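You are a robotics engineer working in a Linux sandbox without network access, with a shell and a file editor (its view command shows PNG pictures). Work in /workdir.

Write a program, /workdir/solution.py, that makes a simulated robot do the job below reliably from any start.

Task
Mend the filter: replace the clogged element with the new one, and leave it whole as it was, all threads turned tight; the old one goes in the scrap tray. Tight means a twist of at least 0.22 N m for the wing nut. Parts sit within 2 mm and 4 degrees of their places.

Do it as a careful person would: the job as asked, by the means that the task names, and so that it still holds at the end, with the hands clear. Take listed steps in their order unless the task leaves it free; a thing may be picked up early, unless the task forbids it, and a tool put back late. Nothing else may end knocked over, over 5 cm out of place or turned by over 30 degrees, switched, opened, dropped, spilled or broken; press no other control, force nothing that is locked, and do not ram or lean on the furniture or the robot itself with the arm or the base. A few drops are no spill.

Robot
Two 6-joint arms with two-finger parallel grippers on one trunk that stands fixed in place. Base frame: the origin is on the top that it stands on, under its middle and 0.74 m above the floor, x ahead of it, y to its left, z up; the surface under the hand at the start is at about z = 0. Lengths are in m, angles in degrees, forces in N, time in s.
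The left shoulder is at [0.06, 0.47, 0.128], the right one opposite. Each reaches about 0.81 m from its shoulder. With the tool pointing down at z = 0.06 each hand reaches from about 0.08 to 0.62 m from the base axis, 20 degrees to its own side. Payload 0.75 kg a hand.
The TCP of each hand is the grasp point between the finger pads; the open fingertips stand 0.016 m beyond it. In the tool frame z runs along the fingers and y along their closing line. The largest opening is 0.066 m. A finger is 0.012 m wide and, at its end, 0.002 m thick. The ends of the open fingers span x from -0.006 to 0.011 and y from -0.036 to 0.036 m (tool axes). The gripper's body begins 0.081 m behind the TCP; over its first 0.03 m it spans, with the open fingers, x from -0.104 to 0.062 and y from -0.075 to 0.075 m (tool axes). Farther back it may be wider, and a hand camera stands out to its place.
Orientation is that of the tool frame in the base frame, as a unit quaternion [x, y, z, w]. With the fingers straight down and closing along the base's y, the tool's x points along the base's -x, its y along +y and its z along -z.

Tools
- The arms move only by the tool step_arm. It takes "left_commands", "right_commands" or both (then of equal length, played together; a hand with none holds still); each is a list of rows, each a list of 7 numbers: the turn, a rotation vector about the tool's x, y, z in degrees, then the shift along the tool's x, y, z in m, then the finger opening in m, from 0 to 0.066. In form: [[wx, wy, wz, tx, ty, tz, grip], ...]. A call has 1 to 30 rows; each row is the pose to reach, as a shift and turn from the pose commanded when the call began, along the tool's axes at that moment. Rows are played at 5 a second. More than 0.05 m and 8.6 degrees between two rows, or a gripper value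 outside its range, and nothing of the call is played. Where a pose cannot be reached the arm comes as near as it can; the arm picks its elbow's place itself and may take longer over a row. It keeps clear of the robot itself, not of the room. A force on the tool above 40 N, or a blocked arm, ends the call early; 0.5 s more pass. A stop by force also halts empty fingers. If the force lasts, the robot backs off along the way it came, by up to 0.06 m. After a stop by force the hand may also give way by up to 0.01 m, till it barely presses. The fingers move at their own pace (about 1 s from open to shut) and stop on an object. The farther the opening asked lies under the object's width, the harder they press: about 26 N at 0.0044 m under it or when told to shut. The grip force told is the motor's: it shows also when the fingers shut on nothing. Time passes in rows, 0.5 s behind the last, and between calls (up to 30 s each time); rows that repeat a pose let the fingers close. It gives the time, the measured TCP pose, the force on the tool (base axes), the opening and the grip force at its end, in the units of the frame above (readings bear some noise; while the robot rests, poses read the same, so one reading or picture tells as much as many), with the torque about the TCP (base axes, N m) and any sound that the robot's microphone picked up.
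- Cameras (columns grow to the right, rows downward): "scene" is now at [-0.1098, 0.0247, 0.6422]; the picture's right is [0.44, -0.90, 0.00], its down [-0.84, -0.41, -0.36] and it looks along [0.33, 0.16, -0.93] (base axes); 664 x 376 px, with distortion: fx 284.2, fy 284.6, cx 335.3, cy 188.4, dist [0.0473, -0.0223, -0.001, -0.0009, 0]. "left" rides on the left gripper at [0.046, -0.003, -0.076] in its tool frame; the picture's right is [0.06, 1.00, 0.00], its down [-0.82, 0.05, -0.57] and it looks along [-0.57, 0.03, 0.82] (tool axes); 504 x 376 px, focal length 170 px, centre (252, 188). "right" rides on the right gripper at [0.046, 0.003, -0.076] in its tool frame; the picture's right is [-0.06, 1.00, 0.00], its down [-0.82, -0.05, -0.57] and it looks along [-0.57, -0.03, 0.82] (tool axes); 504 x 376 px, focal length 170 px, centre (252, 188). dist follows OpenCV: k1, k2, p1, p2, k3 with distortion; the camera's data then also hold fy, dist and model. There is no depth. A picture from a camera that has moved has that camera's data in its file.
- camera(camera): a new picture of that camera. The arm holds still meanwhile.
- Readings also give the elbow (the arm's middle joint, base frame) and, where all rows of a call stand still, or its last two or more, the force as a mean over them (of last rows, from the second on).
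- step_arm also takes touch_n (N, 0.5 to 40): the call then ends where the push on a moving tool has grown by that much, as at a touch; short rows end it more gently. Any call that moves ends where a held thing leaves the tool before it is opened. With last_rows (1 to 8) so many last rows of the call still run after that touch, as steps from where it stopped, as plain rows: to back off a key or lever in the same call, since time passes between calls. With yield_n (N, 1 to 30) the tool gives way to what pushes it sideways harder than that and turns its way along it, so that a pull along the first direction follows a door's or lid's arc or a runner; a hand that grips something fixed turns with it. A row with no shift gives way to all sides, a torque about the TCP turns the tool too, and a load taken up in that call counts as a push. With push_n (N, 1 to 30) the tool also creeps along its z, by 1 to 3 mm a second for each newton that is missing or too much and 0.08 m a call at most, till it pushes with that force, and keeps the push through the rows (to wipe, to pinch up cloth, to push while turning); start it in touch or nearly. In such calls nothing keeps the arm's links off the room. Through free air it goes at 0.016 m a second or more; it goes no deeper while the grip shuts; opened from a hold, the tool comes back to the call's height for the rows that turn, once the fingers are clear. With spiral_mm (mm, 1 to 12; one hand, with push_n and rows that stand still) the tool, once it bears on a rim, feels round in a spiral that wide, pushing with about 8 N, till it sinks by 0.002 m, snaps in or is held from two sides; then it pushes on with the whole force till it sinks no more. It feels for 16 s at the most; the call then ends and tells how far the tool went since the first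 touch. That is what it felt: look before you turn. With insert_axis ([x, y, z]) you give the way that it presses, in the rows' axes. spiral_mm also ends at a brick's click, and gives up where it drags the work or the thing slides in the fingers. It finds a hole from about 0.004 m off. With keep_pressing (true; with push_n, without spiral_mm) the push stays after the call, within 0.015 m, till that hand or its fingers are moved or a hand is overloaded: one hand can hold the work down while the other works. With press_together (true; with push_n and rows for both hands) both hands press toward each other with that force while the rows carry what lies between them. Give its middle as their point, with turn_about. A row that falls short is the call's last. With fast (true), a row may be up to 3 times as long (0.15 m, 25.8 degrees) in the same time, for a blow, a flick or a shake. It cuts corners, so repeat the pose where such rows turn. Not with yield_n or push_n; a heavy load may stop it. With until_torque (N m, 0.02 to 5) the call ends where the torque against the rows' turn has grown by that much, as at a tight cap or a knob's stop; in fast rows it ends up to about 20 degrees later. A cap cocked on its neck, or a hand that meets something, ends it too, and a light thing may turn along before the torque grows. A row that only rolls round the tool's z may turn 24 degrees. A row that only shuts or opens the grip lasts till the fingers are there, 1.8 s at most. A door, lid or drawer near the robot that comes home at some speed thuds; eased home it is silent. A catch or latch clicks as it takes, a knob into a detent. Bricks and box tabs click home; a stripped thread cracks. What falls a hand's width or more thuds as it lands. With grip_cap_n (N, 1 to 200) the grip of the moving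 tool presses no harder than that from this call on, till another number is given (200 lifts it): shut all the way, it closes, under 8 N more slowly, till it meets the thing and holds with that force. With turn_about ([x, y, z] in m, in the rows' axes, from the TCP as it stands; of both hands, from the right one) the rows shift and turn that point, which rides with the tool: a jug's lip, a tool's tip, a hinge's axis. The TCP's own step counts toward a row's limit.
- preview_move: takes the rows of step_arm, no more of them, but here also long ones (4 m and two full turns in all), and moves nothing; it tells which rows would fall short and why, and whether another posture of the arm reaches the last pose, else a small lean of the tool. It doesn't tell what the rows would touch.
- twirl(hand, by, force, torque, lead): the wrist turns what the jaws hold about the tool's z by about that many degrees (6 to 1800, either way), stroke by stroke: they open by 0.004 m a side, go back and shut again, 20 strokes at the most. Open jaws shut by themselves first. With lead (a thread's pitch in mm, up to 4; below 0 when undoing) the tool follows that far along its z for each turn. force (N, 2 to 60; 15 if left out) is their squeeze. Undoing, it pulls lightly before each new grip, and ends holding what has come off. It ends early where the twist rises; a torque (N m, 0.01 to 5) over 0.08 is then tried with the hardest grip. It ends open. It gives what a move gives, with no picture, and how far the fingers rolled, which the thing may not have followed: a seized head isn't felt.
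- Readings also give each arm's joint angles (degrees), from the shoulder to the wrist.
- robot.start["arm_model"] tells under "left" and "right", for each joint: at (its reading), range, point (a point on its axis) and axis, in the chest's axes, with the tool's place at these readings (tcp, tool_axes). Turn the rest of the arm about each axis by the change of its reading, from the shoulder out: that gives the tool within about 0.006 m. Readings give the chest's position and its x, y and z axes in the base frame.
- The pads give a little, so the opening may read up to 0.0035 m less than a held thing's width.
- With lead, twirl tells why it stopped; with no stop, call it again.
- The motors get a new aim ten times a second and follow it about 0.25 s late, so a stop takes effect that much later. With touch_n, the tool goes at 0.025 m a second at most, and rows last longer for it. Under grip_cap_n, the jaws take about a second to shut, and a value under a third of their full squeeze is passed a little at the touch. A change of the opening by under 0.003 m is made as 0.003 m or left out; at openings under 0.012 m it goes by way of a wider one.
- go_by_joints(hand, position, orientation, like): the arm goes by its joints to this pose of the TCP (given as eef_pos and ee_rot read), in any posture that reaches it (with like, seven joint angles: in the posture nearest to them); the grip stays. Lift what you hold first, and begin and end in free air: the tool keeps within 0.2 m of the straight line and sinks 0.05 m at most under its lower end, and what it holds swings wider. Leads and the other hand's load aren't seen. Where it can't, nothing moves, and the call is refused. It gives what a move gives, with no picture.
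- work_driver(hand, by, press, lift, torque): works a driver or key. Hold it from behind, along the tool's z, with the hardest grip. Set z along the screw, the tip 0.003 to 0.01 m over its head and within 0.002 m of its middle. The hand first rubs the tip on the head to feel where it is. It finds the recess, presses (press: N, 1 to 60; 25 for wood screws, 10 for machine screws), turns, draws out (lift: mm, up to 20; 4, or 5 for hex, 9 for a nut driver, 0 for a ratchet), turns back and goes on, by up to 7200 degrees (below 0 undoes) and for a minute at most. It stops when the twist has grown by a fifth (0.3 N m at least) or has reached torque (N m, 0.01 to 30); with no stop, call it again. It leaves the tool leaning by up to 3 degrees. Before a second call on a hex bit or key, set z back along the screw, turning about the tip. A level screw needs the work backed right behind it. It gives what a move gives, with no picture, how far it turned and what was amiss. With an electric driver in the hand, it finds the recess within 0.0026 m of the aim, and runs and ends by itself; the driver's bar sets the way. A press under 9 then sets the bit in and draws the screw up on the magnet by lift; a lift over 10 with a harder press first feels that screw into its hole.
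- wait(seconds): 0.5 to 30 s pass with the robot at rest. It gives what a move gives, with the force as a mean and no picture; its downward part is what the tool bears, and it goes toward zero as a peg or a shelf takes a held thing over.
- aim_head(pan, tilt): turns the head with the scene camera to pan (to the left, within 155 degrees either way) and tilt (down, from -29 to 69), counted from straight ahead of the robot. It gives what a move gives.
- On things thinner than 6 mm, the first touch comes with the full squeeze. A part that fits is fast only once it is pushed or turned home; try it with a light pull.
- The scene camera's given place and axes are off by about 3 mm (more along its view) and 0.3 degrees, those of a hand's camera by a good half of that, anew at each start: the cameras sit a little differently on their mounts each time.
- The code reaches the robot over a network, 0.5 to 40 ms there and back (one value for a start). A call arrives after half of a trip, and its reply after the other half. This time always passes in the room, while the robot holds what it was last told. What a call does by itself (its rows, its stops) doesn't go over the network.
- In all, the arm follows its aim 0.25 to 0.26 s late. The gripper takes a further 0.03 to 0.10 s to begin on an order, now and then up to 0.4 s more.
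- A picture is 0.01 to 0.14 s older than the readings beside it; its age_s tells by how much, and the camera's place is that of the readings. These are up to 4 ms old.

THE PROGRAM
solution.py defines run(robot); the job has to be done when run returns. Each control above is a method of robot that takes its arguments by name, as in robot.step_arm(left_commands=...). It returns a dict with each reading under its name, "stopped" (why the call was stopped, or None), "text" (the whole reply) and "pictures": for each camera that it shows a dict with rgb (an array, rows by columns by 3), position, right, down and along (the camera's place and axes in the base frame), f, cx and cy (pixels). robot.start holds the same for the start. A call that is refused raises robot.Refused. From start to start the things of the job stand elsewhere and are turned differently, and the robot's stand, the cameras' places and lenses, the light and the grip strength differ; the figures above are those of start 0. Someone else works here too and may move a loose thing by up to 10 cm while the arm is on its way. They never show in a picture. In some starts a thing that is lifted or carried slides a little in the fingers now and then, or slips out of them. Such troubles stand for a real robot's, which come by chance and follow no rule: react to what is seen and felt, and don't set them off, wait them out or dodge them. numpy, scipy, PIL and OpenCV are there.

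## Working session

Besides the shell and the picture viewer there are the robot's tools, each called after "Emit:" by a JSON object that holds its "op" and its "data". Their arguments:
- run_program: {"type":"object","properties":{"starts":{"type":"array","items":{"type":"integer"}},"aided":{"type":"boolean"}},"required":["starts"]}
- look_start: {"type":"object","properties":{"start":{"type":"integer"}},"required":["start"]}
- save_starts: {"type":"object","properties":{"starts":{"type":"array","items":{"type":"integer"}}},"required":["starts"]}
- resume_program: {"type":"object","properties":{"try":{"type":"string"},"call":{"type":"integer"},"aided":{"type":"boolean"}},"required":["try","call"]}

Start 0 reads:
clock: 0.0
left_eef_pos: [0.2658, 0.1161, 0.3082]
left_ee_rot: [0.002, 1.0, 0.009, -0.005]
left_ft_force: [-0.3, 0.1, 0.5]
left_ft_torque: [0.03, 0.03, -0.02]
left_gripper_width: 0.066
left_finger_force: 0.0
left_joint angles: [59.8, 14.3, 0.0, 55.4, 0.1, 111.4, 59.6]
left_elbow: [0.1261, 0.3559, 0.404]
right_eef_pos: [0.3967, -0.4707, 0.3006]
right_ee_rot: [-0.001, 1.0, 0.0, -0.01]
right_ft_force: [0.2, 0.3, -0.5]
right_ft_torque: [-0.01, -0.02, 0.06]
right_gripper_width: 0.066
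right_finger_force: 0.0
right_joint angles: [-0.1, -2.0, 0.0, 78.4, 0.0, 104.8, -0.3]
right_elbow: [0.109, -0.4702, 0.4301]
chest position: [-0.0, 0.0, 0.128]
chest axes: [[1.0, 0.0, 0.0], [0.0, 1.0, 0.0], [0.0, 0.0, 1.0]]
head pan, tilt: [26.2, 68.8]
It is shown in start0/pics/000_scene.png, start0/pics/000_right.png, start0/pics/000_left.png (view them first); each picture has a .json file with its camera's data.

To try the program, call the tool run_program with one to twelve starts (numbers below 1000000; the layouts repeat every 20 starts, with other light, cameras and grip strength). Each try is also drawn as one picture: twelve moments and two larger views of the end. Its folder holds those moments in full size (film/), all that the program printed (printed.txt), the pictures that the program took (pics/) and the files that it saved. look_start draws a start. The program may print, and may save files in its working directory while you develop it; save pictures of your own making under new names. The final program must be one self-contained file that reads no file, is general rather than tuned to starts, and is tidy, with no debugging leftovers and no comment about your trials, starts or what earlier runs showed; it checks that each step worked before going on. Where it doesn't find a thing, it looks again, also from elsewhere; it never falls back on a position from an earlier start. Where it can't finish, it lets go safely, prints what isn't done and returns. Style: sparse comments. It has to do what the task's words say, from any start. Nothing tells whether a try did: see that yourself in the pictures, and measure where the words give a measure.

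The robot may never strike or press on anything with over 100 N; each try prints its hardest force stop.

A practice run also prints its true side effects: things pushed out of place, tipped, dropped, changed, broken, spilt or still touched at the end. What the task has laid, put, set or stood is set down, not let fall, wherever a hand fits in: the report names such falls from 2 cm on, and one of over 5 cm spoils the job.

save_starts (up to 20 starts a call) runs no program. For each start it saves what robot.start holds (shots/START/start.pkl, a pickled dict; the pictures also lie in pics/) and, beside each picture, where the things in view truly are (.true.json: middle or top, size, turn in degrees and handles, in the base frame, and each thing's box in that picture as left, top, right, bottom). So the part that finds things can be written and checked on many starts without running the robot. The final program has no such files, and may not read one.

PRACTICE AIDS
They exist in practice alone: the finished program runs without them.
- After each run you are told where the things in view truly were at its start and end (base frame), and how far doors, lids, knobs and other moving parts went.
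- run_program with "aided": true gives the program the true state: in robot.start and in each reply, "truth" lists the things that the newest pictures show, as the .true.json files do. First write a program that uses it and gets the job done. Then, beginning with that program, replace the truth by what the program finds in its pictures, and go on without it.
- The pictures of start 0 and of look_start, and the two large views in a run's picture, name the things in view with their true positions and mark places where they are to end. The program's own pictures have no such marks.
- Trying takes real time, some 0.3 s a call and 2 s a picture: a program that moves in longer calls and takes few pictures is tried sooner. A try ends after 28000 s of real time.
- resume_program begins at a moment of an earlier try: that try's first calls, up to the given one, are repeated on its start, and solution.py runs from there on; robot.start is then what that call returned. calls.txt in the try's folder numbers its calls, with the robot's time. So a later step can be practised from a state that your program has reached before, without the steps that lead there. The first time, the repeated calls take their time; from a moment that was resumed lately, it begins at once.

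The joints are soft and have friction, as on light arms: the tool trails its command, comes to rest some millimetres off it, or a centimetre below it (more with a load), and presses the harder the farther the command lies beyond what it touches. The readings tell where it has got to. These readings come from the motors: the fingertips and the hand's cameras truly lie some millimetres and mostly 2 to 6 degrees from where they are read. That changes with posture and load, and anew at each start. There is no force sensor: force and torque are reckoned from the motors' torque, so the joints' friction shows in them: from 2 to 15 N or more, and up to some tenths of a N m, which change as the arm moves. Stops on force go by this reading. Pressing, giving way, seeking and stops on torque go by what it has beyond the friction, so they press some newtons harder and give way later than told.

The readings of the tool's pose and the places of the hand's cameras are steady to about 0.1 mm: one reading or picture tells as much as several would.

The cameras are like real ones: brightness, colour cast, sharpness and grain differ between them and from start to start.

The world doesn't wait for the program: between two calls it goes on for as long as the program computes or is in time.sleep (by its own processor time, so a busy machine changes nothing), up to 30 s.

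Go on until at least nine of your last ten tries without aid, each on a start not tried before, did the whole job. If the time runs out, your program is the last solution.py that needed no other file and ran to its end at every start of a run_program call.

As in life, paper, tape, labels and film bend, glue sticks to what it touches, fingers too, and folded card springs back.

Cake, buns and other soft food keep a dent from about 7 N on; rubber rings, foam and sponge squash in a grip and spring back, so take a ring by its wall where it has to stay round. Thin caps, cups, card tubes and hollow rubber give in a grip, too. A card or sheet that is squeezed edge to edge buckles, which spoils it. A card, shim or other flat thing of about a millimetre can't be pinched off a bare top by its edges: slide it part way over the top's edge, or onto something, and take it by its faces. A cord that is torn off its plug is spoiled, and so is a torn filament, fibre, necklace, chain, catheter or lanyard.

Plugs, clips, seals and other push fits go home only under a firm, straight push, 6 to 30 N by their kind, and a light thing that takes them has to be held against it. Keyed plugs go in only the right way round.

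```bash
cd /workdir; ls -laR . | head -50; for f in start0/pics/*.json; do echo $f; cat $f; echo; done; nproc; free -g; python3 -V
```

```text
.:
total 16
drwxr-xr-x  4 agent agent 4096 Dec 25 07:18 .
drwxr-xr-x 22 root  root  4096 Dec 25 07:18 ..
drwxr-xr-x  2 agent agent 4096 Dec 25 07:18 pics
drwxr-xr-x  3 agent agent 4096 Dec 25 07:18 start0

./pics:
total 8
drwxr-xr-x 2 agent agent 4096 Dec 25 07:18 .
drwxr-xr-x 4 agent agent 4096 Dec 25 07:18 ..

./start0:
total 12
drwxr-xr-x 3 agent agent 4096 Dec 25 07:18 .
drwxr-xr-x 4 agent agent 4096 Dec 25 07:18 ..
drwxr-xr-x 2 agent agent 4096 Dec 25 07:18 pics

./start0/pics:
total 864
drwxr-xr-x 2 agent agent   4096 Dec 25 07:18 .
drwxr-xr-x 3 agent agent   4096 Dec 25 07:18 ..
-rw-r--r-- 1 agent agent    198 Jan  1  1970 000_left.json
-rw-r--r-- 1 agent agent 295615 Jan  1  1970 000_left.png
-rw-r--r-- 1 agent agent    201 Jan  1  1970 000_right.json
-rw-r--r-- 1 agent agent 192040 Jan  1  1970 000_right.png
-rw-r--r-- 1 agent agent    275 Jan  1  1970 000_scene.json
-rw-r--r-- 1 agent agent 370652 Jan  1  1970 000_scene.png
start0/pics/000_left.json
{"position": [0.2193, 0.1127, 0.3853], "right": [-0.0563, 0.9983, 0.0174], "down": [0.8228, 0.0365, 0.5671], "along": [0.5655, 0.0462, -0.8234], "f": 169.9, "cx": 252.0, "cy": 188.0, "age_s": 0.039}
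start0/pics/000_right.json
{"position": [0.3525, -0.4679, 0.3777], "right": [0.0573, 0.9983, -0.0015], "down": [0.8284, -0.0466, 0.5582], "along": [0.5572, -0.0332, -0.8297], "f": 169.9, "cx": 252.0, "cy": 188.0, "age_s": 0.036}
start0/pics/000_scene.json
{"position": [-0.1098, 0.0247, 0.6422], "right": [0.4415, -0.8972, 0.0], "down": [-0.8363, -0.4115, -0.3624], "along": [0.3251, 0.16, -0.932], "f": 284.2, "cx": 335.3, "cy": 188.4, "fy": 284.6, "dist": [0.0473, -0.0223, -0.001, -0.0009, 0], "model": "radial", "age_s": 0.034}
2
               total        used        free      shared  buff/cache   available
Mem:               3           0           3           0           0           3
Swap:              0           0           0
Python 3.13.15
```

View /workdir/start0/pics/000_scene.png

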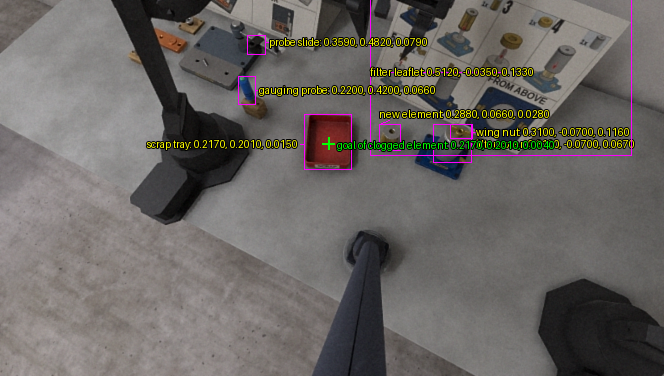

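View /workdir/start0/pics/000_left.png

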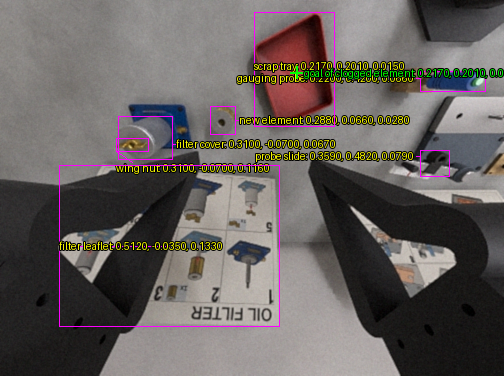

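View /workdir/start0/pics/000_right.png

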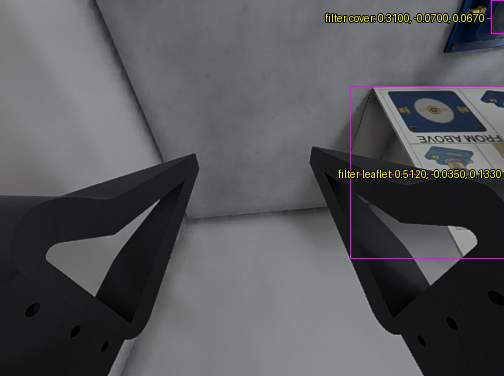

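Emit:
{"op": "save_starts", "data": {"starts": [0,1,2,3,4,5,6,7,8,9,10,11,12,13,14,15,16,17,18,19]}}

```text
shots/0: start.pkl, pics/000_scene.true.json, pics/000_right.true.json, pics/000_left.true.json
shots/1: start.pkl, pics/000_scene.true.json, pics/000_right.true.json, pics/000_left.true.json
shots/2: start.pkl, pics/000_scene.true.json, pics/000_right.true.json, pics/000_left.true.json
shots/3: start.pkl, pics/000_scene.true.json, pics/000_right.true.json, pics/000_left.true.json
shots/4: start.pkl, pics/000_scene.true.json, pics/000_right.true.json, pics/000_left.true.json
shots/5: start.pkl, pics/000_scene.true.json, pics/000_right.true.json, pics/000_left.true.json
shots/6: start.pkl, pics/000_scene.true.json, pics/000_right.true.json, pics/000_left.true.json
shots/7: start.pkl, pics/000_scene.true.json, pics/000_right.true.json, pics/000_left.true.json
shots/8: start.pkl, pics/000_scene.true.json, pics/000_right.true.json, pics/000_left.true.json
shots/9: start.pkl, pics/000_scene.true.json, pics/000_right.true.json, pics/000_left.true.json
shots/10: start.pkl, pics/000_scene.true.json, pics/000_right.true.json, pics/000_left.true.json
shots/11: start.pkl, pics/000_scene.true.json, pics/000_right.true.json, pics/000_left.true.json
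shots/12: start.pkl, pics/000_scene.true.json, pics/000_right.true.json, pics/000_left.true.json
shots/13: start.pkl, pics/000_scene.true.json, pics/000_right.true.json, pics/000_left.true.json
shots/14: start.pkl, pics/000_scene.true.json, pics/000_right.true.json, pics/000_left.true.json
shots/15: start.pkl, pics/000_scene.true.json, pics/000_right.true.json, pics/000_left.true.json
shots/16: start.pkl, pics/000_scene.true.json, pics/000_right.true.json, pics/000_left.true.json
shots/17: start.pkl, pics/000_scene.true.json, pics/000_right.true.json, pics/000_left.true.json
shots/18: start.pkl, pics/000_scene.true.json, pics/000_right.true.json, pics/000_left.true.json
shots/19: start.pkl, pics/000_scene.true.json, pics/000_right.true.json, pics/000_left.true.json
```

```bash
cd /workdir; ls -R shots/0; cat shots/0/pics/*.true.json; python3 -c "
import pickle
d=pickle.load(open('shots/0/start.pkl','rb'))
for k,v in d.items():
    if k=='pictures':
        for c,p in v.items(): print(c,{a:(b if a!='rgb' else b.shape) for a,b in p.items()})
    else: print(k,repr(v))
"
```

```text
shots/0:
pics
start.pkl

shots/0/pics:
000_left.json
000_left.png
000_left.true.json
000_right.json
000_right.png
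000_right.true.json
000_scene.json
000_scene.png
000_scene.true.json
{"time_s": 0.0, "things": [{"name": "new element", "centre": [0.288, 0.066, 0.028], "size": [0.042, 0.042, 0.056], "yaw": -68.0, "tilt": 0, "foot_top_z": [0.0, 0.056], "box": [210, 106, 235, 134]}, {"name": "filter cover", "centre": [0.31, -0.07, 0.067], "size": [0.056, 0.056, 0.078], "yaw": -90.0, "tilt": 0, "foot_top_z": [0.028, 0.106], "box": [118, 116, 172, 159]}, {"name": "wing nut", "centre": [0.31, -0.07, 0.116], "size": [0.042, 0.018, 0.02], "yaw": -90.0, "tilt": 0, "foot_top_z": [0.106, 0.126], "box": [116, 138, 148, 151]}, {"name": "scrap tray", "top": [0.217, 0.201, 0.004], "size": [0.104, 0.134], "yaw": -66.0}, {"name": "scrap tray", "centre": [0.217, 0.201, 0.015], "size": [0.11, 0.14, 0.03], "yaw": -66.0, "tilt": 0, "foot_top_z": [0.0, 0.03], "box": [254, 12, 334, 126]}, {"name": "filter leaflet", "centre": [0.512, -0.035, 0.133], "size": [0.42, 0.193, 0.265], "yaw": -96.0, "tilt": 0, "foot_top_z": [0.0, 0.265], "box": [59, 165, 279, 326]}, {"name": "gauging probe", "centre": [0.22, 0.42, 0.066], "size": [0.023, 0.023, 0.12], "yaw": -90.0, "tilt": 0, "foot_top_z": [0.006, 0.126], "box": [420, 71, 485, 91]}, {"name": "probe slide", "centre": [0.359, 0.482, 0.079], "handles": [[0.367, 0.48, 0.082]], "moves": "slides", "axis": [-0.17, -0.98, 0.0], "now": 0.0, "shut_open": [0.0, 0.042], "box": [420, 150, 449, 176]}]}{"time_s": 0.0, "things": [{"name": "new element", "centre": [0.288, 0.066, 0.028], "size": [0.042, 0.042, 0.056], "yaw": -68.0, "tilt": 0, "foot_top_z": [0.0, 0.056]}, {"name": "filter cover", "centre": [0.31, -0.07, 0.067], "size": [0.056, 0.056, 0.078], "yaw": -90.0, "tilt": 0, "foot_top_z": [0.028, 0.106], "box": [491, 0, 504, 33]}, {"name": "wing nut", "centre": [0.31, -0.07,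 0.116], "size": [0.042, 0.018, 0.02], "yaw": -90.0, "tilt": 0, "foot_top_z": [0.106, 0.126]}, {"name": "scrap tray", "top": [0.217, 0.201, 0.004], "size": [0.104, 0.134], "yaw": -66.0}, {"name": "scrap tray", "centre": [0.217, 0.201, 0.015], "size": [0.11, 0.14, 0.03], "yaw": -66.0, "tilt": 0, "foot_top_z": [0.0, 0.03]}, {"name": "filter leaflet", "centre": [0.512, -0.035, 0.133], "size": [0.42, 0.193, 0.265], "yaw": -96.0, "tilt": 0, "foot_top_z": [0.0, 0.265], "box": [350, 86, 504, 258]}, {"name": "gauging probe", "centre": [0.22, 0.42, 0.066], "size": [0.023, 0.023, 0.12], "yaw": -90.0, "tilt": 0, "foot_top_z": [0.006, 0.126]}, {"name": "probe slide", "centre": [0.359, 0.482, 0.079], "handles": [[0.367, 0.48, 0.082]], "moves": "slides", "axis": [-0.17, -0.98, 0.0], "now": 0.0, "shut_open": [0.0, 0.042]}]}{"time_s": 0.0, "things": [{"name": "new element", "centre": [0.288, 0.066, 0.028], "size": [0.042, 0.042, 0.056], "yaw": -68.0, "tilt": 0, "foot_top_z": [0.0, 0.056], "box": [379, 124, 400, 150]}, {"name": "filter cover", "centre": [0.31, -0.07, 0.067], "size": [0.056, 0.056, 0.078], "yaw": -90.0, "tilt": 0, "foot_top_z": [0.028, 0.106], "box": [433, 124, 471, 162]}, {"name": "wing nut", "centre": [0.31, -0.07, 0.116], "size": [0.042, 0.018, 0.02], "yaw": -90.0, "tilt": 0, "foot_top_z": [0.106, 0.126], "box": [450, 124, 472, 138]}, {"name": "scrap tray", "top": [0.217, 0.201, 0.004], "size": [0.104, 0.134], "yaw": -66.0}, {"name": "scrap tray", "centre": [0.217, 0.201, 0.015], "size": [0.11, 0.14, 0.03], "yaw": -66.0, "tilt": 0, "foot_top_z": [0.0, 0.03], "box": [304, 114, 351, 169]}, {"name": "filter leaflet", "centre": [0.512, -0.035, 0.133], "size": [0.42, 0.193, 0.265], "yaw": -96.0, "tilt": 0, "foot_top_z": [0.0, 0.265], "box": [370, -5, 631, 155]}, {"name": "gauging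 probe", "centre": [0.22, 0.42, 0.066], "size": [0.023, 0.023, 0.12], "yaw": -90.0, "tilt": 0, "foot_top_z": [0.006, 0.126], "box": [238, 76, 255, 104]}, {"name": "probe slide", "centre": [0.359, 0.482, 0.079], "handles": [[0.367, 0.48, 0.082]], "moves": "slides", "axis": [-0.17, -0.98, 0.0], "now": 0.0, "shut_open": [0.0, 0.042], "box": [247, 35, 265, 54]}]}stopped None
text 'clock: 0.0\nleft_eef_pos: [0.2658, 0.1161, 0.3082]\nleft_ee_rot: [0.002, 1.0, 0.009, -0.005]\nleft_ft_force: [-0.3, 0.1, 0.5]\nleft_ft_torque: [0.03, 0.03, -0.02]\nleft_gripper_width: 0.066\nleft_finger_force: 0.0\nleft_joint angles: [59.8, 14.3, 0.0, 55.4, 0.1, 111.4, 59.6]\nleft_elbow: [0.1261, 0.3559, 0.404]\nright_eef_pos: [0.3967, -0.4707, 0.3006]\nright_ee_rot: [-0.001, 1.0, 0.0, -0.01]\nright_ft_force: [0.2, 0.3, -0.5]\nright_ft_torque: [-0.01, -0.02, 0.06]\nright_gripper_width: 0.066\nright_finger_force: 0.0\nright_joint angles: [-0.1, -2.0, 0.0, 78.4, 0.0, 104.8, -0.3]\nright_elbow: [0.109, -0.4702, 0.4301]\nchest position: [-0.0, 0.0, 0.128]\nchest axes: [[1.0, 0.0, 0.0], [0.0, 1.0, 0.0], [0.0, 0.0, 1.0]]\nhead pan, tilt: [26.2, 68.8]'
clock 0.0
left_eef_pos [0.2658, 0.1161, 0.3082]
left_ee_rot [0.002, 1.0, 0.009, -0.005]
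left_ft_force [-0.3, 0.1, 0.5]
left_ft_torque [0.03, 0.03, -0.02]
left_gripper_width 0.066
left_finger_force 0.0
left_joint angles [59.8, 14.3, 0.0, 55.4, 0.1, 111.4, 59.6]
left_elbow [0.1261, 0.3559, 0.404]
right_eef_pos [0.3967, -0.4707, 0.3006]
right_ee_rot [-0.001, 1.0, 0.0, -0.01]
right_ft_force [0.2, 0.3, -0.5]
right_ft_torque [-0.01, -0.02, 0.06]
right_gripper_width 0.066
right_finger_force 0.0
right_joint angles [-0.1, -2.0, 0.0, 78.4, 0.0, 104.8, -0.3]
right_elbow [0.109, -0.4702, 0.4301]
chest position [-0.0, 0.0, 0.128]
chest axes [[1.0, 0.0, 0.0], [0.0, 1.0, 0.0], [0.0, 0.0, 1.0]]
head pan, tilt [26.2, 68.8]
scene {'position': array([-0.1098,  0.0247,  0.6422]), 'right': array([ 0.4415, -0.8972,  0.    ]), 'down': array([-0.8363, -0.4115, -0.3624]), 'along': array([ 0.3251,  0.16  , -0.932 ]), 'f': 284.2, 'cx': 335.3, 'cy': 188.4, 'fy': 284.6, 'dist': array([ 0.0473, -0.0223, -0.001 , -0.0009,  0.    ]), 'model': 'radial', 'age_s': 0.034, 'rgb': (376, 664, 3)}
right {'position': array([ 0.3525, -0.4679,  0.3777]), 'right': array([ 0.0573,  0.9983, -0.0015]), 'down': array([ 0.8284, -0.0466,  0.5582]), 'along': array([ 0.5572, -0.0332, -0.8297]), 'f': 169.9, 'cx': 252.0, 'cy': 188.0, 'age_s': 0.036, 'rgb': (376, 504, 3)}
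left {'position': array([0.2193, 0.1127, 0.3853]), 'right': array([-0.0563,  0.9983,  0.0174]), 'down': array([0.8228, 0.0365, 0.5671]), 'along': array([ 0.5655,  0.0462, -0.8234]), 'f': 169.9, 'cx': 252.0, 'cy': 188.0, 'age_s': 0.039, 'rgb': (376, 504, 3)}
arm_model {'left': {'at': [59.82, 14.33, 0.0, 55.42, 0.06, 111.44, 59.58], 'range': [[-175.0, 175.0], [-104.0, 70.0], [0.0, 0.0], [2.0, 178.0], [-175.0, 175.0], [-105.0, 126.0], [-175.0, 175.0]], 'point': [[0.06, 0.47, -0.048], [0.06, 0.47, 0.0], [0.06, 0.47, 0.0], [0.1263, 0.3559, 0.276], [0.2207, 0.1938, 0.3452], [0.2678, 0.1127, 0.3798], [0.2667, 0.1145, 0.2751]], 'axis': [[0.0, 0.0, -1.0], [0.8644, 0.5028, 0.0], [0.0, 0.0, 0.0], [0.8644, 0.5028, 0.0], [-0.4717, 0.811, -0.3462], [0.8646, 0.5025, -0.001], [0.0113, -0.0174, 0.9998]], 'slides': [False, False, False, False, False, False, False], 'tcp': [0.2657, 0.1161, 0.1801], 'tool_axes': [[-0.9999, 0.0036, 0.0105], [0.0038, 0.9998, 0.0174], [-0.0105, 0.0174, -0.9998]]}, 'right': {'at': [-0.11, -1.98, 0.0, 78.42, -0.02, 104.76, -0.3], 'range': [[-175.0, 175.0], [-104.0, 70.0], [0.0, 0.0], [2.0, 178.0], [-175.0, 175.0], [-105.0, 126.0], [-175.0, 175.0]], 'point': [[0.06, -0.47, -0.048], [0.06, -0.47, 0.0], [0.06, -0.47, 0.0], [0.1091, -0.4701, 0.3019], [0.3036, -0.4705, 0.3488], [0.4008, -0.4707, 0.3723], [0.3986, -0.4707, 0.2676]], 'axis': [[0.0, 0.0, 1.0], [0.002, 1.0, 0.0], [0.0, 0.0, 0.0], [0.002, 1.0, 0.0], [0.9721, -0.0019, 0.2346], [0.002, 1.0, -0.0003], [-0.0209, -0.0002, -0.9998]], 'slides': [False, False, False, False, False, False, False], 'tcp': [0.3967, -0.4707, 0.1726], 'tool_axes': [[-0.9998, -0.0023, 0.0201], [-0.0023, 1.0, -0.0002], [-0.0201, -0.0002, -0.9998]]}}
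```

```bash
cd /workdir; python3 -c "
import pickle,json
for s in range(20):
    d=pickle.load(open(f'shots/{s}/start.pkl','rb'))
    th={}
    for c in ['scene','left','right']:
        for t in json.load(open(f'shots/{s}/pics/000_{c}.true.json'))['things']:
            if 'centre' in t: th[t['name']]=t
    print(s,d['left_eef_pos'],d['right_eef_pos'],d['head pan, tilt'],d['pictures']['scene']['position'],d['chest position'], d['arm_model']['left']['point'][1])
    for n,t in th.items(): print('    ',n,t['centre'],t.get('size'),t.get('yaw'))
" > truth.txt; grep -v -E 'probe|slide' truth.txt | head -150
python3 -c "
from PIL import Image
W=Image.new('RGB',(664*3,376*4))
for k in range(2):
  for s in range(12):
    if k*12+s<20: W.paste(Image.open(f'shots/{k*12+s}/pics/000_scene.png'),(664*(s%3),376*(s//3)))
  W.save(f'm{k}.png')
"
```

```text
0 [0.2658, 0.1161, 0.3082] [0.3967, -0.4707, 0.3006] [26.2, 68.8] [-0.1098  0.0247  0.6422] [-0.0, 0.0, 0.128] [0.06, 0.47, 0.0]
     new element [0.288, 0.066, 0.028] [0.042, 0.042, 0.056] -68.0
     filter cover [0.31, -0.07, 0.067] [0.056, 0.056, 0.078] -90.0
     wing nut [0.31, -0.07, 0.116] [0.042, 0.018, 0.02] -90.0
     scrap tray [0.217, 0.201, 0.015] [0.11, 0.14, 0.03] -66.0
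     filter leaflet [0.512, -0.035, 0.133] [0.42, 0.193, 0.265] -96.0
1 [0.2866, 0.0368, 0.2724] [0.2741, -0.2246, 0.3214] [5.1, 67.9] [-0.1032  0.0051  0.643 ] [0.0, -0.0, 0.1281] [0.06, 0.47, 0.0]
     new element [0.196, -0.11, 0.028] [0.042, 0.042, 0.056] 138.0
     filter cover [0.36, -0.12, 0.067] [0.056, 0.056, 0.078] -90.0
     wing nut [0.36, -0.12, 0.116] [0.042, 0.018, 0.02] -90.0
     scrap tray [0.363, 0.004, 0.015] [0.11, 0.14, 0.03] 82.0
     filter leaflet [0.588, -0.115, 0.133] [0.42, 0.193, 0.265] -100.0
2 [0.3004, 0.4713, 0.32] [0.2946, -0.3596, 0.3261] [12.4, 68.8] [-0.1053  0.012   0.6422] [0.0, -0.0, 0.1278] [0.06, 0.47, 0.0]
     new element [0.099, -0.188, 0.028] [0.042, 0.042, 0.056] 12.0
     filter cover [0.26, -0.22, 0.067] [0.056, 0.056, 0.078] -90.0
     wing nut [0.26, -0.22, 0.116] [0.042, 0.018, 0.02] -90.0
     swing arm [0.323, 0.347, 0.08] None None
     copper test workpiece [0.26, 0.63, 0.008] [0.114, 0.044, 0.016] -90.0
     filter leaflet [0.454, -0.111, 0.133] [0.42, 0.193, 0.265] -92.0
3 [0.3322, 0.1205, 0.2728] [0.3183, -0.1517, 0.2738] [11.9, 58.2] [-0.0928  0.0142  0.6537] [-0.0, -0.0002, 0.1279] [0.06, 0.47, 0.0]
     new element [0.404, 0.043, 0.028] [0.042, 0.042, 0.056] 153.0
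     filter cover [0.36, -0.12, 0.067] [0.056, 0.056, 0.078] -90.0
     wing nut [0.36, -0.12, 0.116] [0.042, 0.018, 0.02] -90.0
     scrap tray [0.218, 0.115, 0.015] [0.11, 0.14, 0.03] -50.0
     filter leaflet [0.586, -0.069, 0.133] [0.42, 0.193, 0.265] -90.0
     swing arm [0.423, 0.447, 0.08] None None
4 [0.3, 0.4693, 0.3233] [0.3145, -0.2762, 0.3278] [15.3, 68.5] [-0.1058  0.0148  0.6424] [-0.0, 0.0, 0.128] [0.06, 0.47, 0.0]
     new element [0.249, 0.005, 0.028] [0.042, 0.042, 0.056] 33.0
     filter cover [0.31, -0.17, 0.067] [0.056, 0.056, 0.078] -90.0
     wing nut [0.31, -0.17, 0.116] [0.042, 0.018, 0.02] -90.0
     swing arm [0.373, 0.397, 0.08] None None
     copper test workpiece [0.31, 0.68, 0.008] [0.114, 0.044, 0.016] -90.0
     scrap tray [0.359, -0.039, 0.015] [0.11, 0.14, 0.03] -8.0
     filter leaflet [0.56, -0.039, 0.133] [0.42, 0.193, 0.265] -95.0
5 [0.3959, 0.4696, 0.2673] [0.3293, -0.257, 0.2745] [19.4, 57.3] [-0.0943  0.0232  0.6548] [-0.0001, 0.0, 0.128] [0.06, 0.47, 0.0]
     new element [0.234, -0.131, 0.028] [0.042, 0.042, 0.056] -164.0
     filter cover [0.36, -0.17, 0.067] [0.056, 0.056, 0.078] -90.0
     wing nut [0.36, -0.17, 0.116] [0.042, 0.018, 0.02] -90.0
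     swing arm [0.423, 0.397, 0.08] None None
     filter leaflet [0.585, -0.243, 0.133] [0.42, 0.193, 0.265] -78.0
     copper test workpiece [0.36, 0.68, 0.008] [0.114, 0.044, 0.016] -90.0
     scrap tray [0.35, 0.139, 0.015] [0.11, 0.14, 0.03] -55.0
6 [0.2831, 0.0551, 0.2729] [0.2745, -0.2248, 0.3278] [-25.9, 51.7] [-0.0922 -0.033   0.6619] [-0.0, -0.0, 0.1279] [0.06, 0.47, 0.0]
     new element [0.317, -0.024, 0.028] [0.042, 0.042, 0.056] 140.0
     filter cover [0.31, -0.12, 0.067] [0.056, 0.056, 0.078] -90.0
     wing nut [0.31, -0.12, 0.116] [0.042, 0.018, 0.02] -90.0
     scrap tray [0.215, 0.08, 0.015] [0.11, 0.14, 0.03] -178.0
     filter leaflet [0.527, -0.251, 0.133] [0.42, 0.193, 0.265] -87.0
     swing arm [0.373, 0.447, 0.08] None None
7 [0.282, 0.0649, 0.2942] [0.3756, -0.3081, 0.2745] [-3.2, 58.3] [-0.0915 -0.0038  0.6536] [-0.0001, -0.0, 0.128] [0.06, 0.47, 0.0]
     new element [0.273, 0.015, 0.028] [0.042, 0.042, 0.056] -136.0
     filter cover [0.31, -0.17, 0.067] [0.056, 0.056, 0.078] -90.0
     wing nut [0.31, -0.17, 0.116] [0.042, 0.018, 0.02] -90.0
     filter leaflet [0.506, -0.226, 0.133] [0.42, 0.193, 0.265] -80.0
     scrap tray [0.296, 0.136, 0.015] [0.11, 0.14, 0.03] -107.0
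     swing arm [0.373, 0.397, 0.08] None None
8 [0.3001, 0.4692, 0.3242] [0.2812, -0.3731, 0.3496] [14.3, 68.7] [-0.1058  0.0138  0.6422] [-0.0001, 0.0002, 0.128] [0.06, 0.47, 0.0]
     new element [0.1, -0.13, 0.028] [0.042, 0.042, 0.056] 159.0
     filter cover [0.26, -0.17, 0.067] [0.056, 0.056, 0.078] -90.0
     wing nut [0.26, -0.17, 0.116] [0.042, 0.018, 0.02] -90.0
     swing arm [0.323, 0.397, 0.08] None None
     copper test workpiece [0.26, 0.68, 0.008] [0.114, 0.044, 0.016] -90.0
     filter leaflet [0.505, -0.18, 0.133] [0.42, 0.193, 0.265] -88.0
9 [0.2783, 0.0763, 0.2733] [0.309, -0.1715, 0.2744] [20.5, 54.7] [-0.0922  0.0254  0.658 ] [-0.0002, -0.0003, 0.1279] [0.06, 0.47, 0.0]
     new element [0.223, 0.072, 0.028] [0.042, 0.042, 0.056] 132.0
     filter cover [0.36, -0.12, 0.067] [0.056, 0.056, 0.078] -90.0
     wing nut [0.36, -0.12, 0.116] [0.042, 0.018, 0.02] -90.0
     scrap tray [0.383, 0.057, 0.015] [0.11, 0.14, 0.03] -173.0
     filter leaflet [0.599, -0.151, 0.133] [0.42, 0.193, 0.265] -94.0
     swing arm [0.423, 0.447, 0.08] None None
10 [0.3221, 0.1459, 0.2737] [0.3959, -0.4689, 0.2677] [4.9, 68.8] [-0.1043  0.0049  0.6421] [0.0, 0.0002, 0.1281] [0.06, 0.47, 0.0]
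     new element [0.122, -0.027, 0.028] [0.042, 0.042, 0.056] -24.0
     filter cover [0.31, -0.07, 0.067] [0.056, 0.056, 0.078] -90.0
     wing nut [0.31, -0.07, 0.116] [0.042, 0.018, 0.02] -90.0
     scrap tray [0.207, 0.196, 0.015] [0.11, 0.14, 0.03] -58.0
     filter leaflet [0.534, 0.001, 0.133] [0.42, 0.193, 0.265] -96.0
     swing arm [0.373, 0.497, 0.08] None None
11 [0.2806, 0.0667, 0.2725] [0.3266, -0.2621, 0.2747] [-4.9, 56.2] [-0.0894 -0.006   0.6561] [-0.0001, 0.0001, 0.128] [0.06, 0.47, 0.0]
     new element [0.358, 0.023, 0.028] [0.042, 0.042, 0.056] 34.0
     filter cover [0.36, -0.12, 0.067] [0.056, 0.056, 0.078] -90.0
     wing nut [0.36, -0.12, 0.116] [0.042, 0.018, 0.02] -90.0
     scrap tray [0.163, 0.007, 0.015] [0.11, 0.14, 0.03] -69.0
     filter leaflet [0.6, -0.082, 0.133] [0.42, 0.193, 0.265] -85.0
     swing arm [0.423, 0.447, 0.08] None None
12 [0.3003, 0.4699, 0.3245] [0.262, -0.3714, 0.36] [-33.1, 66.3] [-0.1106 -0.0322  0.6446] [0.0001, -0.0001, 0.1281] [0.06, 0.47, 0.0]
     new element [0.14, -0.243, 0.028] [0.042, 0.042, 0.056] 174.0
     filter cover [0.26, -0.22, 0.067] [0.056, 0.056, 0.078] -90.0
     wing nut [0.26, -0.22, 0.116] [0.042, 0.018, 0.02] -90.0
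     swing arm [0.323, 0.347, 0.08] None None
     filter leaflet [0.441, -0.345, 0.133] [0.42, 0.193, 0.265] -92.0
     copper test workpiece [0.26, 0.63, 0.008] [0.114, 0.044, 0.016] -90.0
13 [0.3179, 0.155, 0.274] [0.3961, -0.4698, 0.268] [2.6, 65.8] [-0.1003  0.0027  0.6452] [0.0, -0.0001, 0.128] [0.06, 0.47, 0.0]
     new element [0.235, 0.067, 0.028] [0.042, 0.042, 0.056] 117.0
     filter cover [0.31, -0.07, 0.067] [0.056, 0.056, 0.078] -90.0
     wing nut [0.31, -0.07, 0.116] [0.042, 0.018, 0.02] -90.0
     scrap tray [0.249, 0.207, 0.015] [0.11, 0.14, 0.03] -104.0
     filter leaflet [0.517, -0.103, 0.133] [0.42, 0.193, 0.265] -81.0
     swing arm [0.373, 0.497, 0.08] None None
14 [0.2793, 0.0718, 0.273] [0.3261, -0.2621, 0.2747] [-18.4, 58.3] [-0.0949 -0.0216  0.6535] [0.0, -0.0001, 0.128] [0.06, 0.47, 0.0]
     new element [0.178, -0.023, 0.028] [0.042, 0.042, 0.056] 67.0
     filter cover [0.31, -0.12, 0.067] [0.056, 0.056, 0.078] -90.0
     wing nut [0.31, -0.12, 0.116] [0.042, 0.018, 0.02] -90.0
     filter leaflet [0.554, -0.216, 0.133] [0.42, 0.193, 0.265] -94.0
     scrap tray [0.43, 0.111, 0.015] [0.11, 0.14, 0.03] -106.0
     swing arm [0.373, 0.447, 0.08] None None
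15 [0.2836, 0.0541, 0.2729] [0.3168, -0.155, 0.2741] [-9.5, 53.0] [-0.0869 -0.0122  0.6602] [-0.0, -0.0001, 0.1279] [0.06, 0.47, 0.0]
     new element [0.337, -0.008, 0.028] [0.042, 0.042, 0.056] 123.0
     filter cover [0.36, -0.12, 0.067] [0.056, 0.056, 0.078] -90.0
     wing nut [0.36, -0.12, 0.116] [0.042, 0.018, 0.02] -90.0
     scrap tray [0.252, 0.154, 0.015] [0.11, 0.14, 0.03] -86.0
     filter leaflet [0.608, -0.124, 0.133] [0.42, 0.193, 0.265] -86.0
16 [0.2827, 0.0601, 0.2725] [0.3114, -0.1656, 0.2738] [21.8, 56.3] [-0.0944  0.0263  0.6559] [-0.0001, -0.0002, 0.128] [0.06, 0.47, 0.0]
     new element [0.169, -0.055, 0.028] [0.042, 0.042, 0.056] -115.0
     filter cover [0.31, -0.12, 0.067] [0.056, 0.056, 0.078] -90.0
     wing nut [0.31, -0.12, 0.116] [0.042, 0.018, 0.02] -90.0
     filter leaflet [0.539, -0.113, 0.133] [0.42, 0.193, 0.265] -85.0
     scrap tray [0.299, 0.187, 0.015] [0.11, 0.14, 0.03] -75.0
     swing arm [0.373, 0.447, 0.08] None None
17 [0.3958, 0.4718, 0.2674] [0.3279, -0.2598, 0.2748] [-0.2, 46.1] [-7.960e-02 -3.000e-04  6.695e-01] [0.0001, 0.0001, 0.1281] [0.06, 0.47, 0.0]
     new element [0.33, -0.227, 0.028] [0.042, 0.042, 0.056] -105.0
     filter cover [0.31, -0.12, 0.067] [0.056, 0.056, 0.078] -90.0
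     wing nut [0.31, -0.12, 0.116] [0.042, 0.018, 0.02] -90.0
     swing arm [0.373, 0.447, 0.08] None None
     filter leaflet [0.532, -0.225, 0.133] [0.42, 0.193, 0.265] -95.0
     copper test workpiece [0.31, 0.73, 0.008] [0.114, 0.044, 0.016] -90.0
18 [0.2737, 0.0933, 0.2735] [0.3364, -0.2488, 0.2746] [20.3, 63.2] [-0.1011  0.0218  0.6479] [0.0, -0.0, 0.1279] [0.06, 0.47, 0.0]
     new element [0.369, -0.005, 0.028] [0.042, 0.042, 0.056] 35.0
     filter cover [0.36, -0.12, 0.067] [0.056, 0.056, 0.078] -90.0
     wing nut [0.36, -0.12, 0.116] [0.042, 0.018, 0.02] -90.0
     scrap tray [0.248, 0.133, 0.015] [0.11, 0.14, 0.03] -62.0
     filter leaflet [0.59, -0.21, 0.133] [0.42, 0.193, 0.265] -88.0
     swing arm [0.423, 0.447, 0.08] None None
19 [0.3965, 0.4682, 0.2951] [0.3199, -0.4251, 0.303] [6.7, 63.2] [-0.0975  0.0073  0.6479] [-0.0, -0.0, 0.128] [0.06, 0.47, 0.0]
     new element [0.124, -0.135, 0.028] [0.042, 0.042, 0.056] 96.0
     filter cover [0.26, -0.17, 0.067] [0.056, 0.056, 0.078] -90.0
     wing nut [0.26, -0.17, 0.116] [0.042, 0.018, 0.02] -90.0
     swing arm [0.323, 0.397, 0.08] None None
     filter leaflet [0.482, -0.176, 0.133] [0.42, 0.193, 0.265] -79.0
     copper test workpiece [0.26, 0.68, 0.008] [0.114, 0.044, 0.016] -90.0
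```

View /workdir/m0.png

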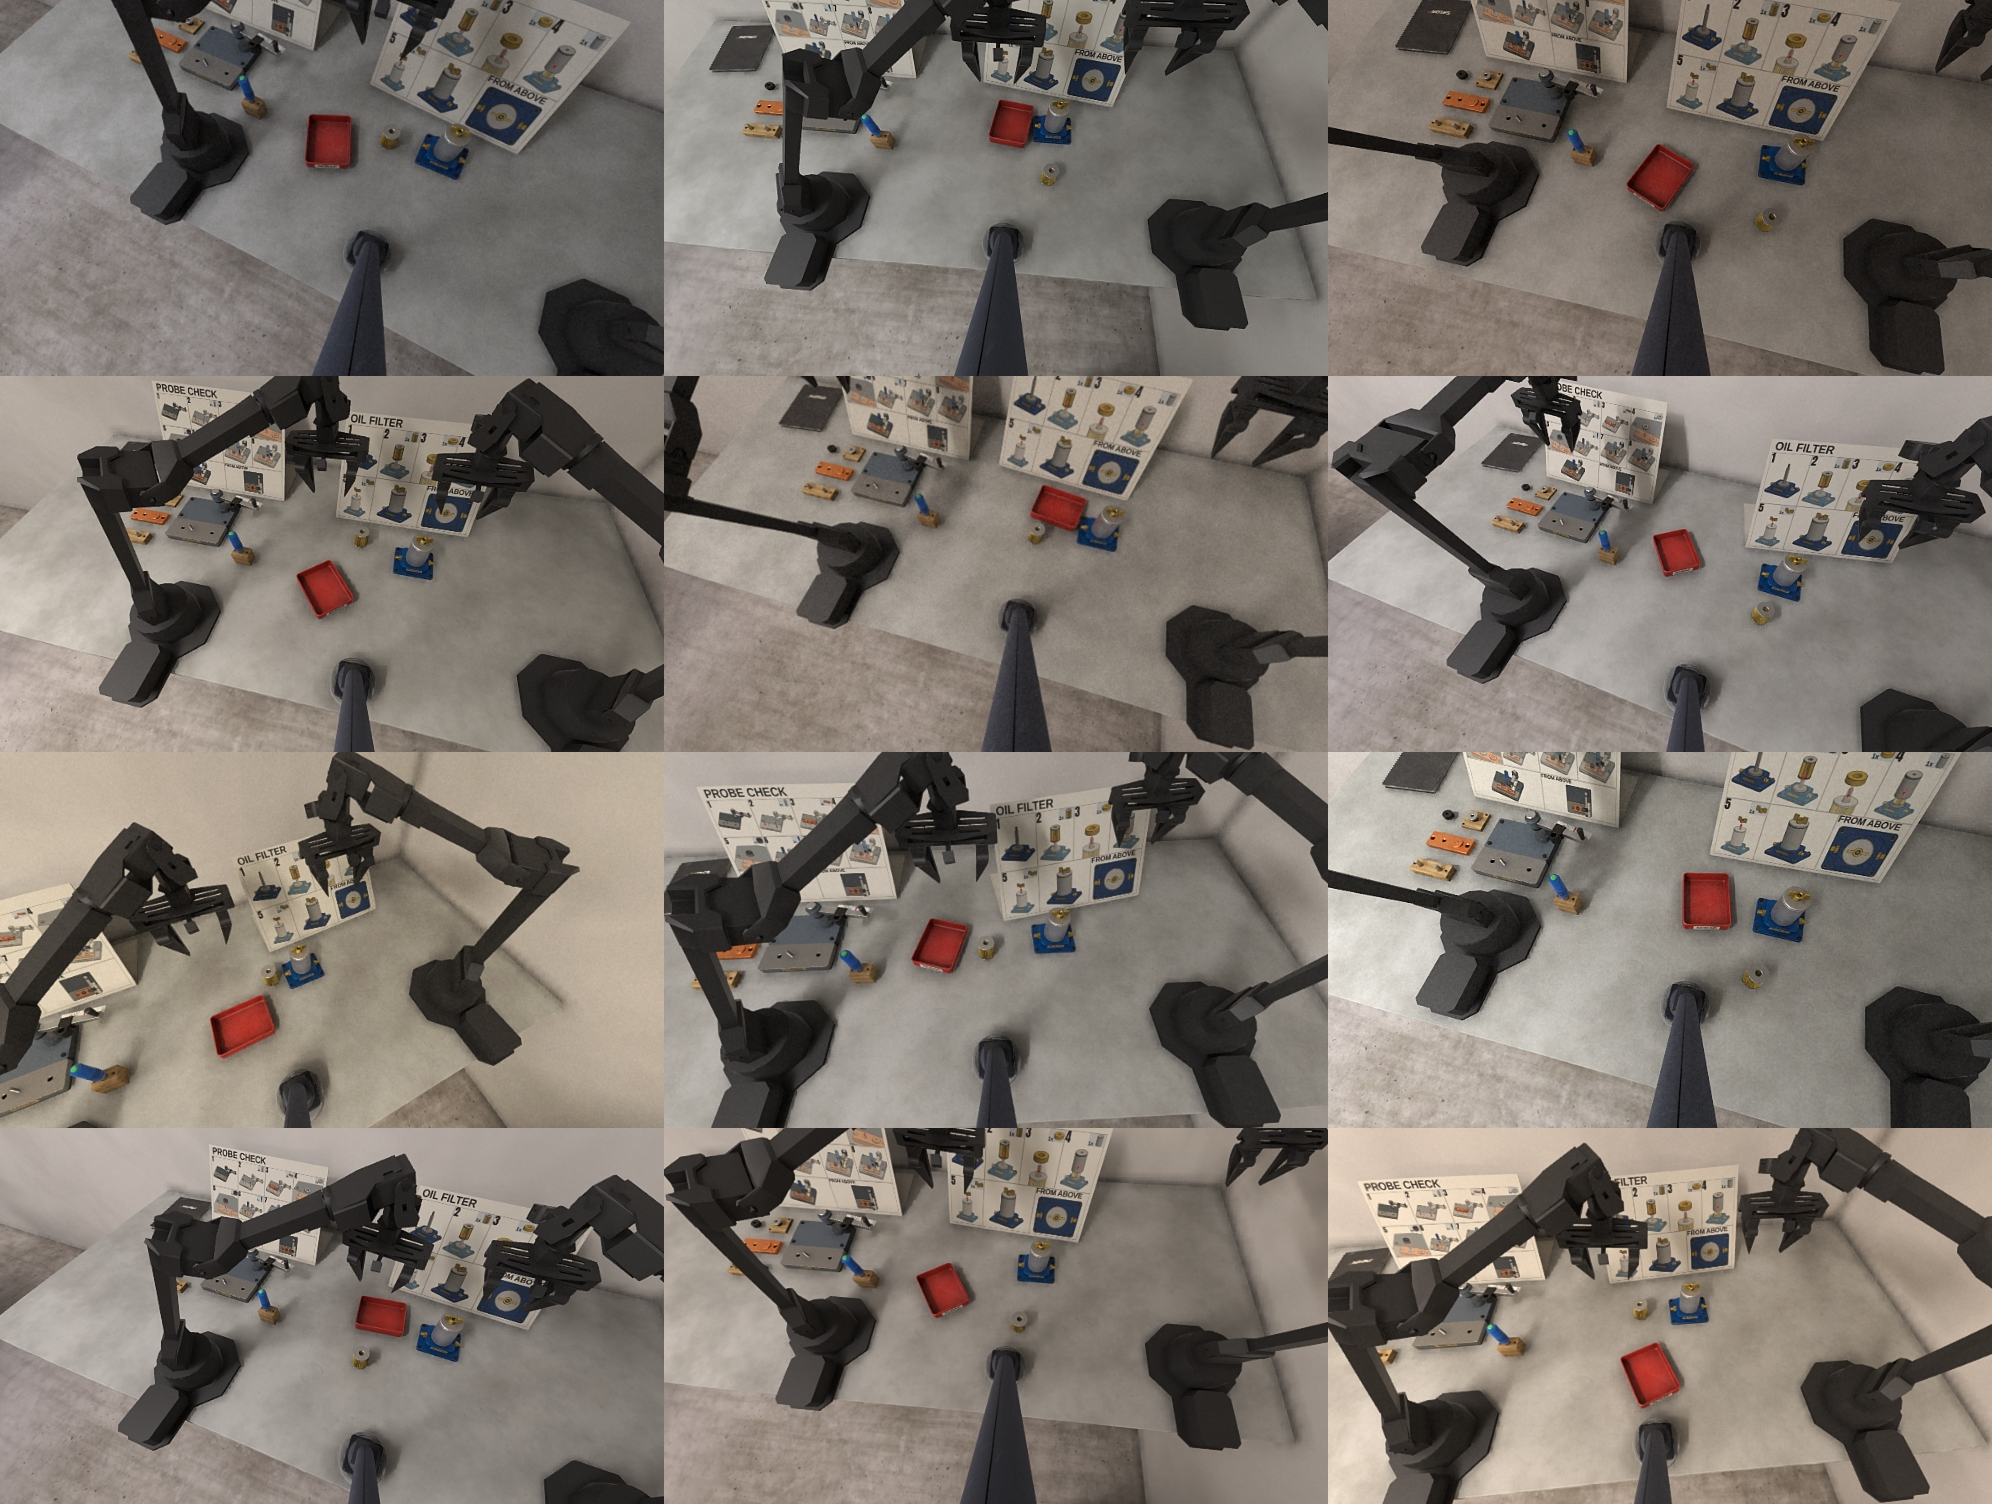

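```bash
cd /workdir; python3 -c "
from PIL import Image
a=Image.open('shots/8/pics/000_scene.png').crop((370,0,640,200)).resize((1350,1000),Image.LANCZOS); a.save('z1.png')
W=Image.new('RGB',(504*4,376*4))
i=0
for s in [1,3,6,7,9,11,15,17]:
  for c in ['left','right']:
    W.paste(Image.open(f'shots/{s}/pics/000_{c}.png').rotate(180),(504*(i%4),376*(i//4))); i+=1
W.save('m2.png')
"
```

```text
(no output)
```

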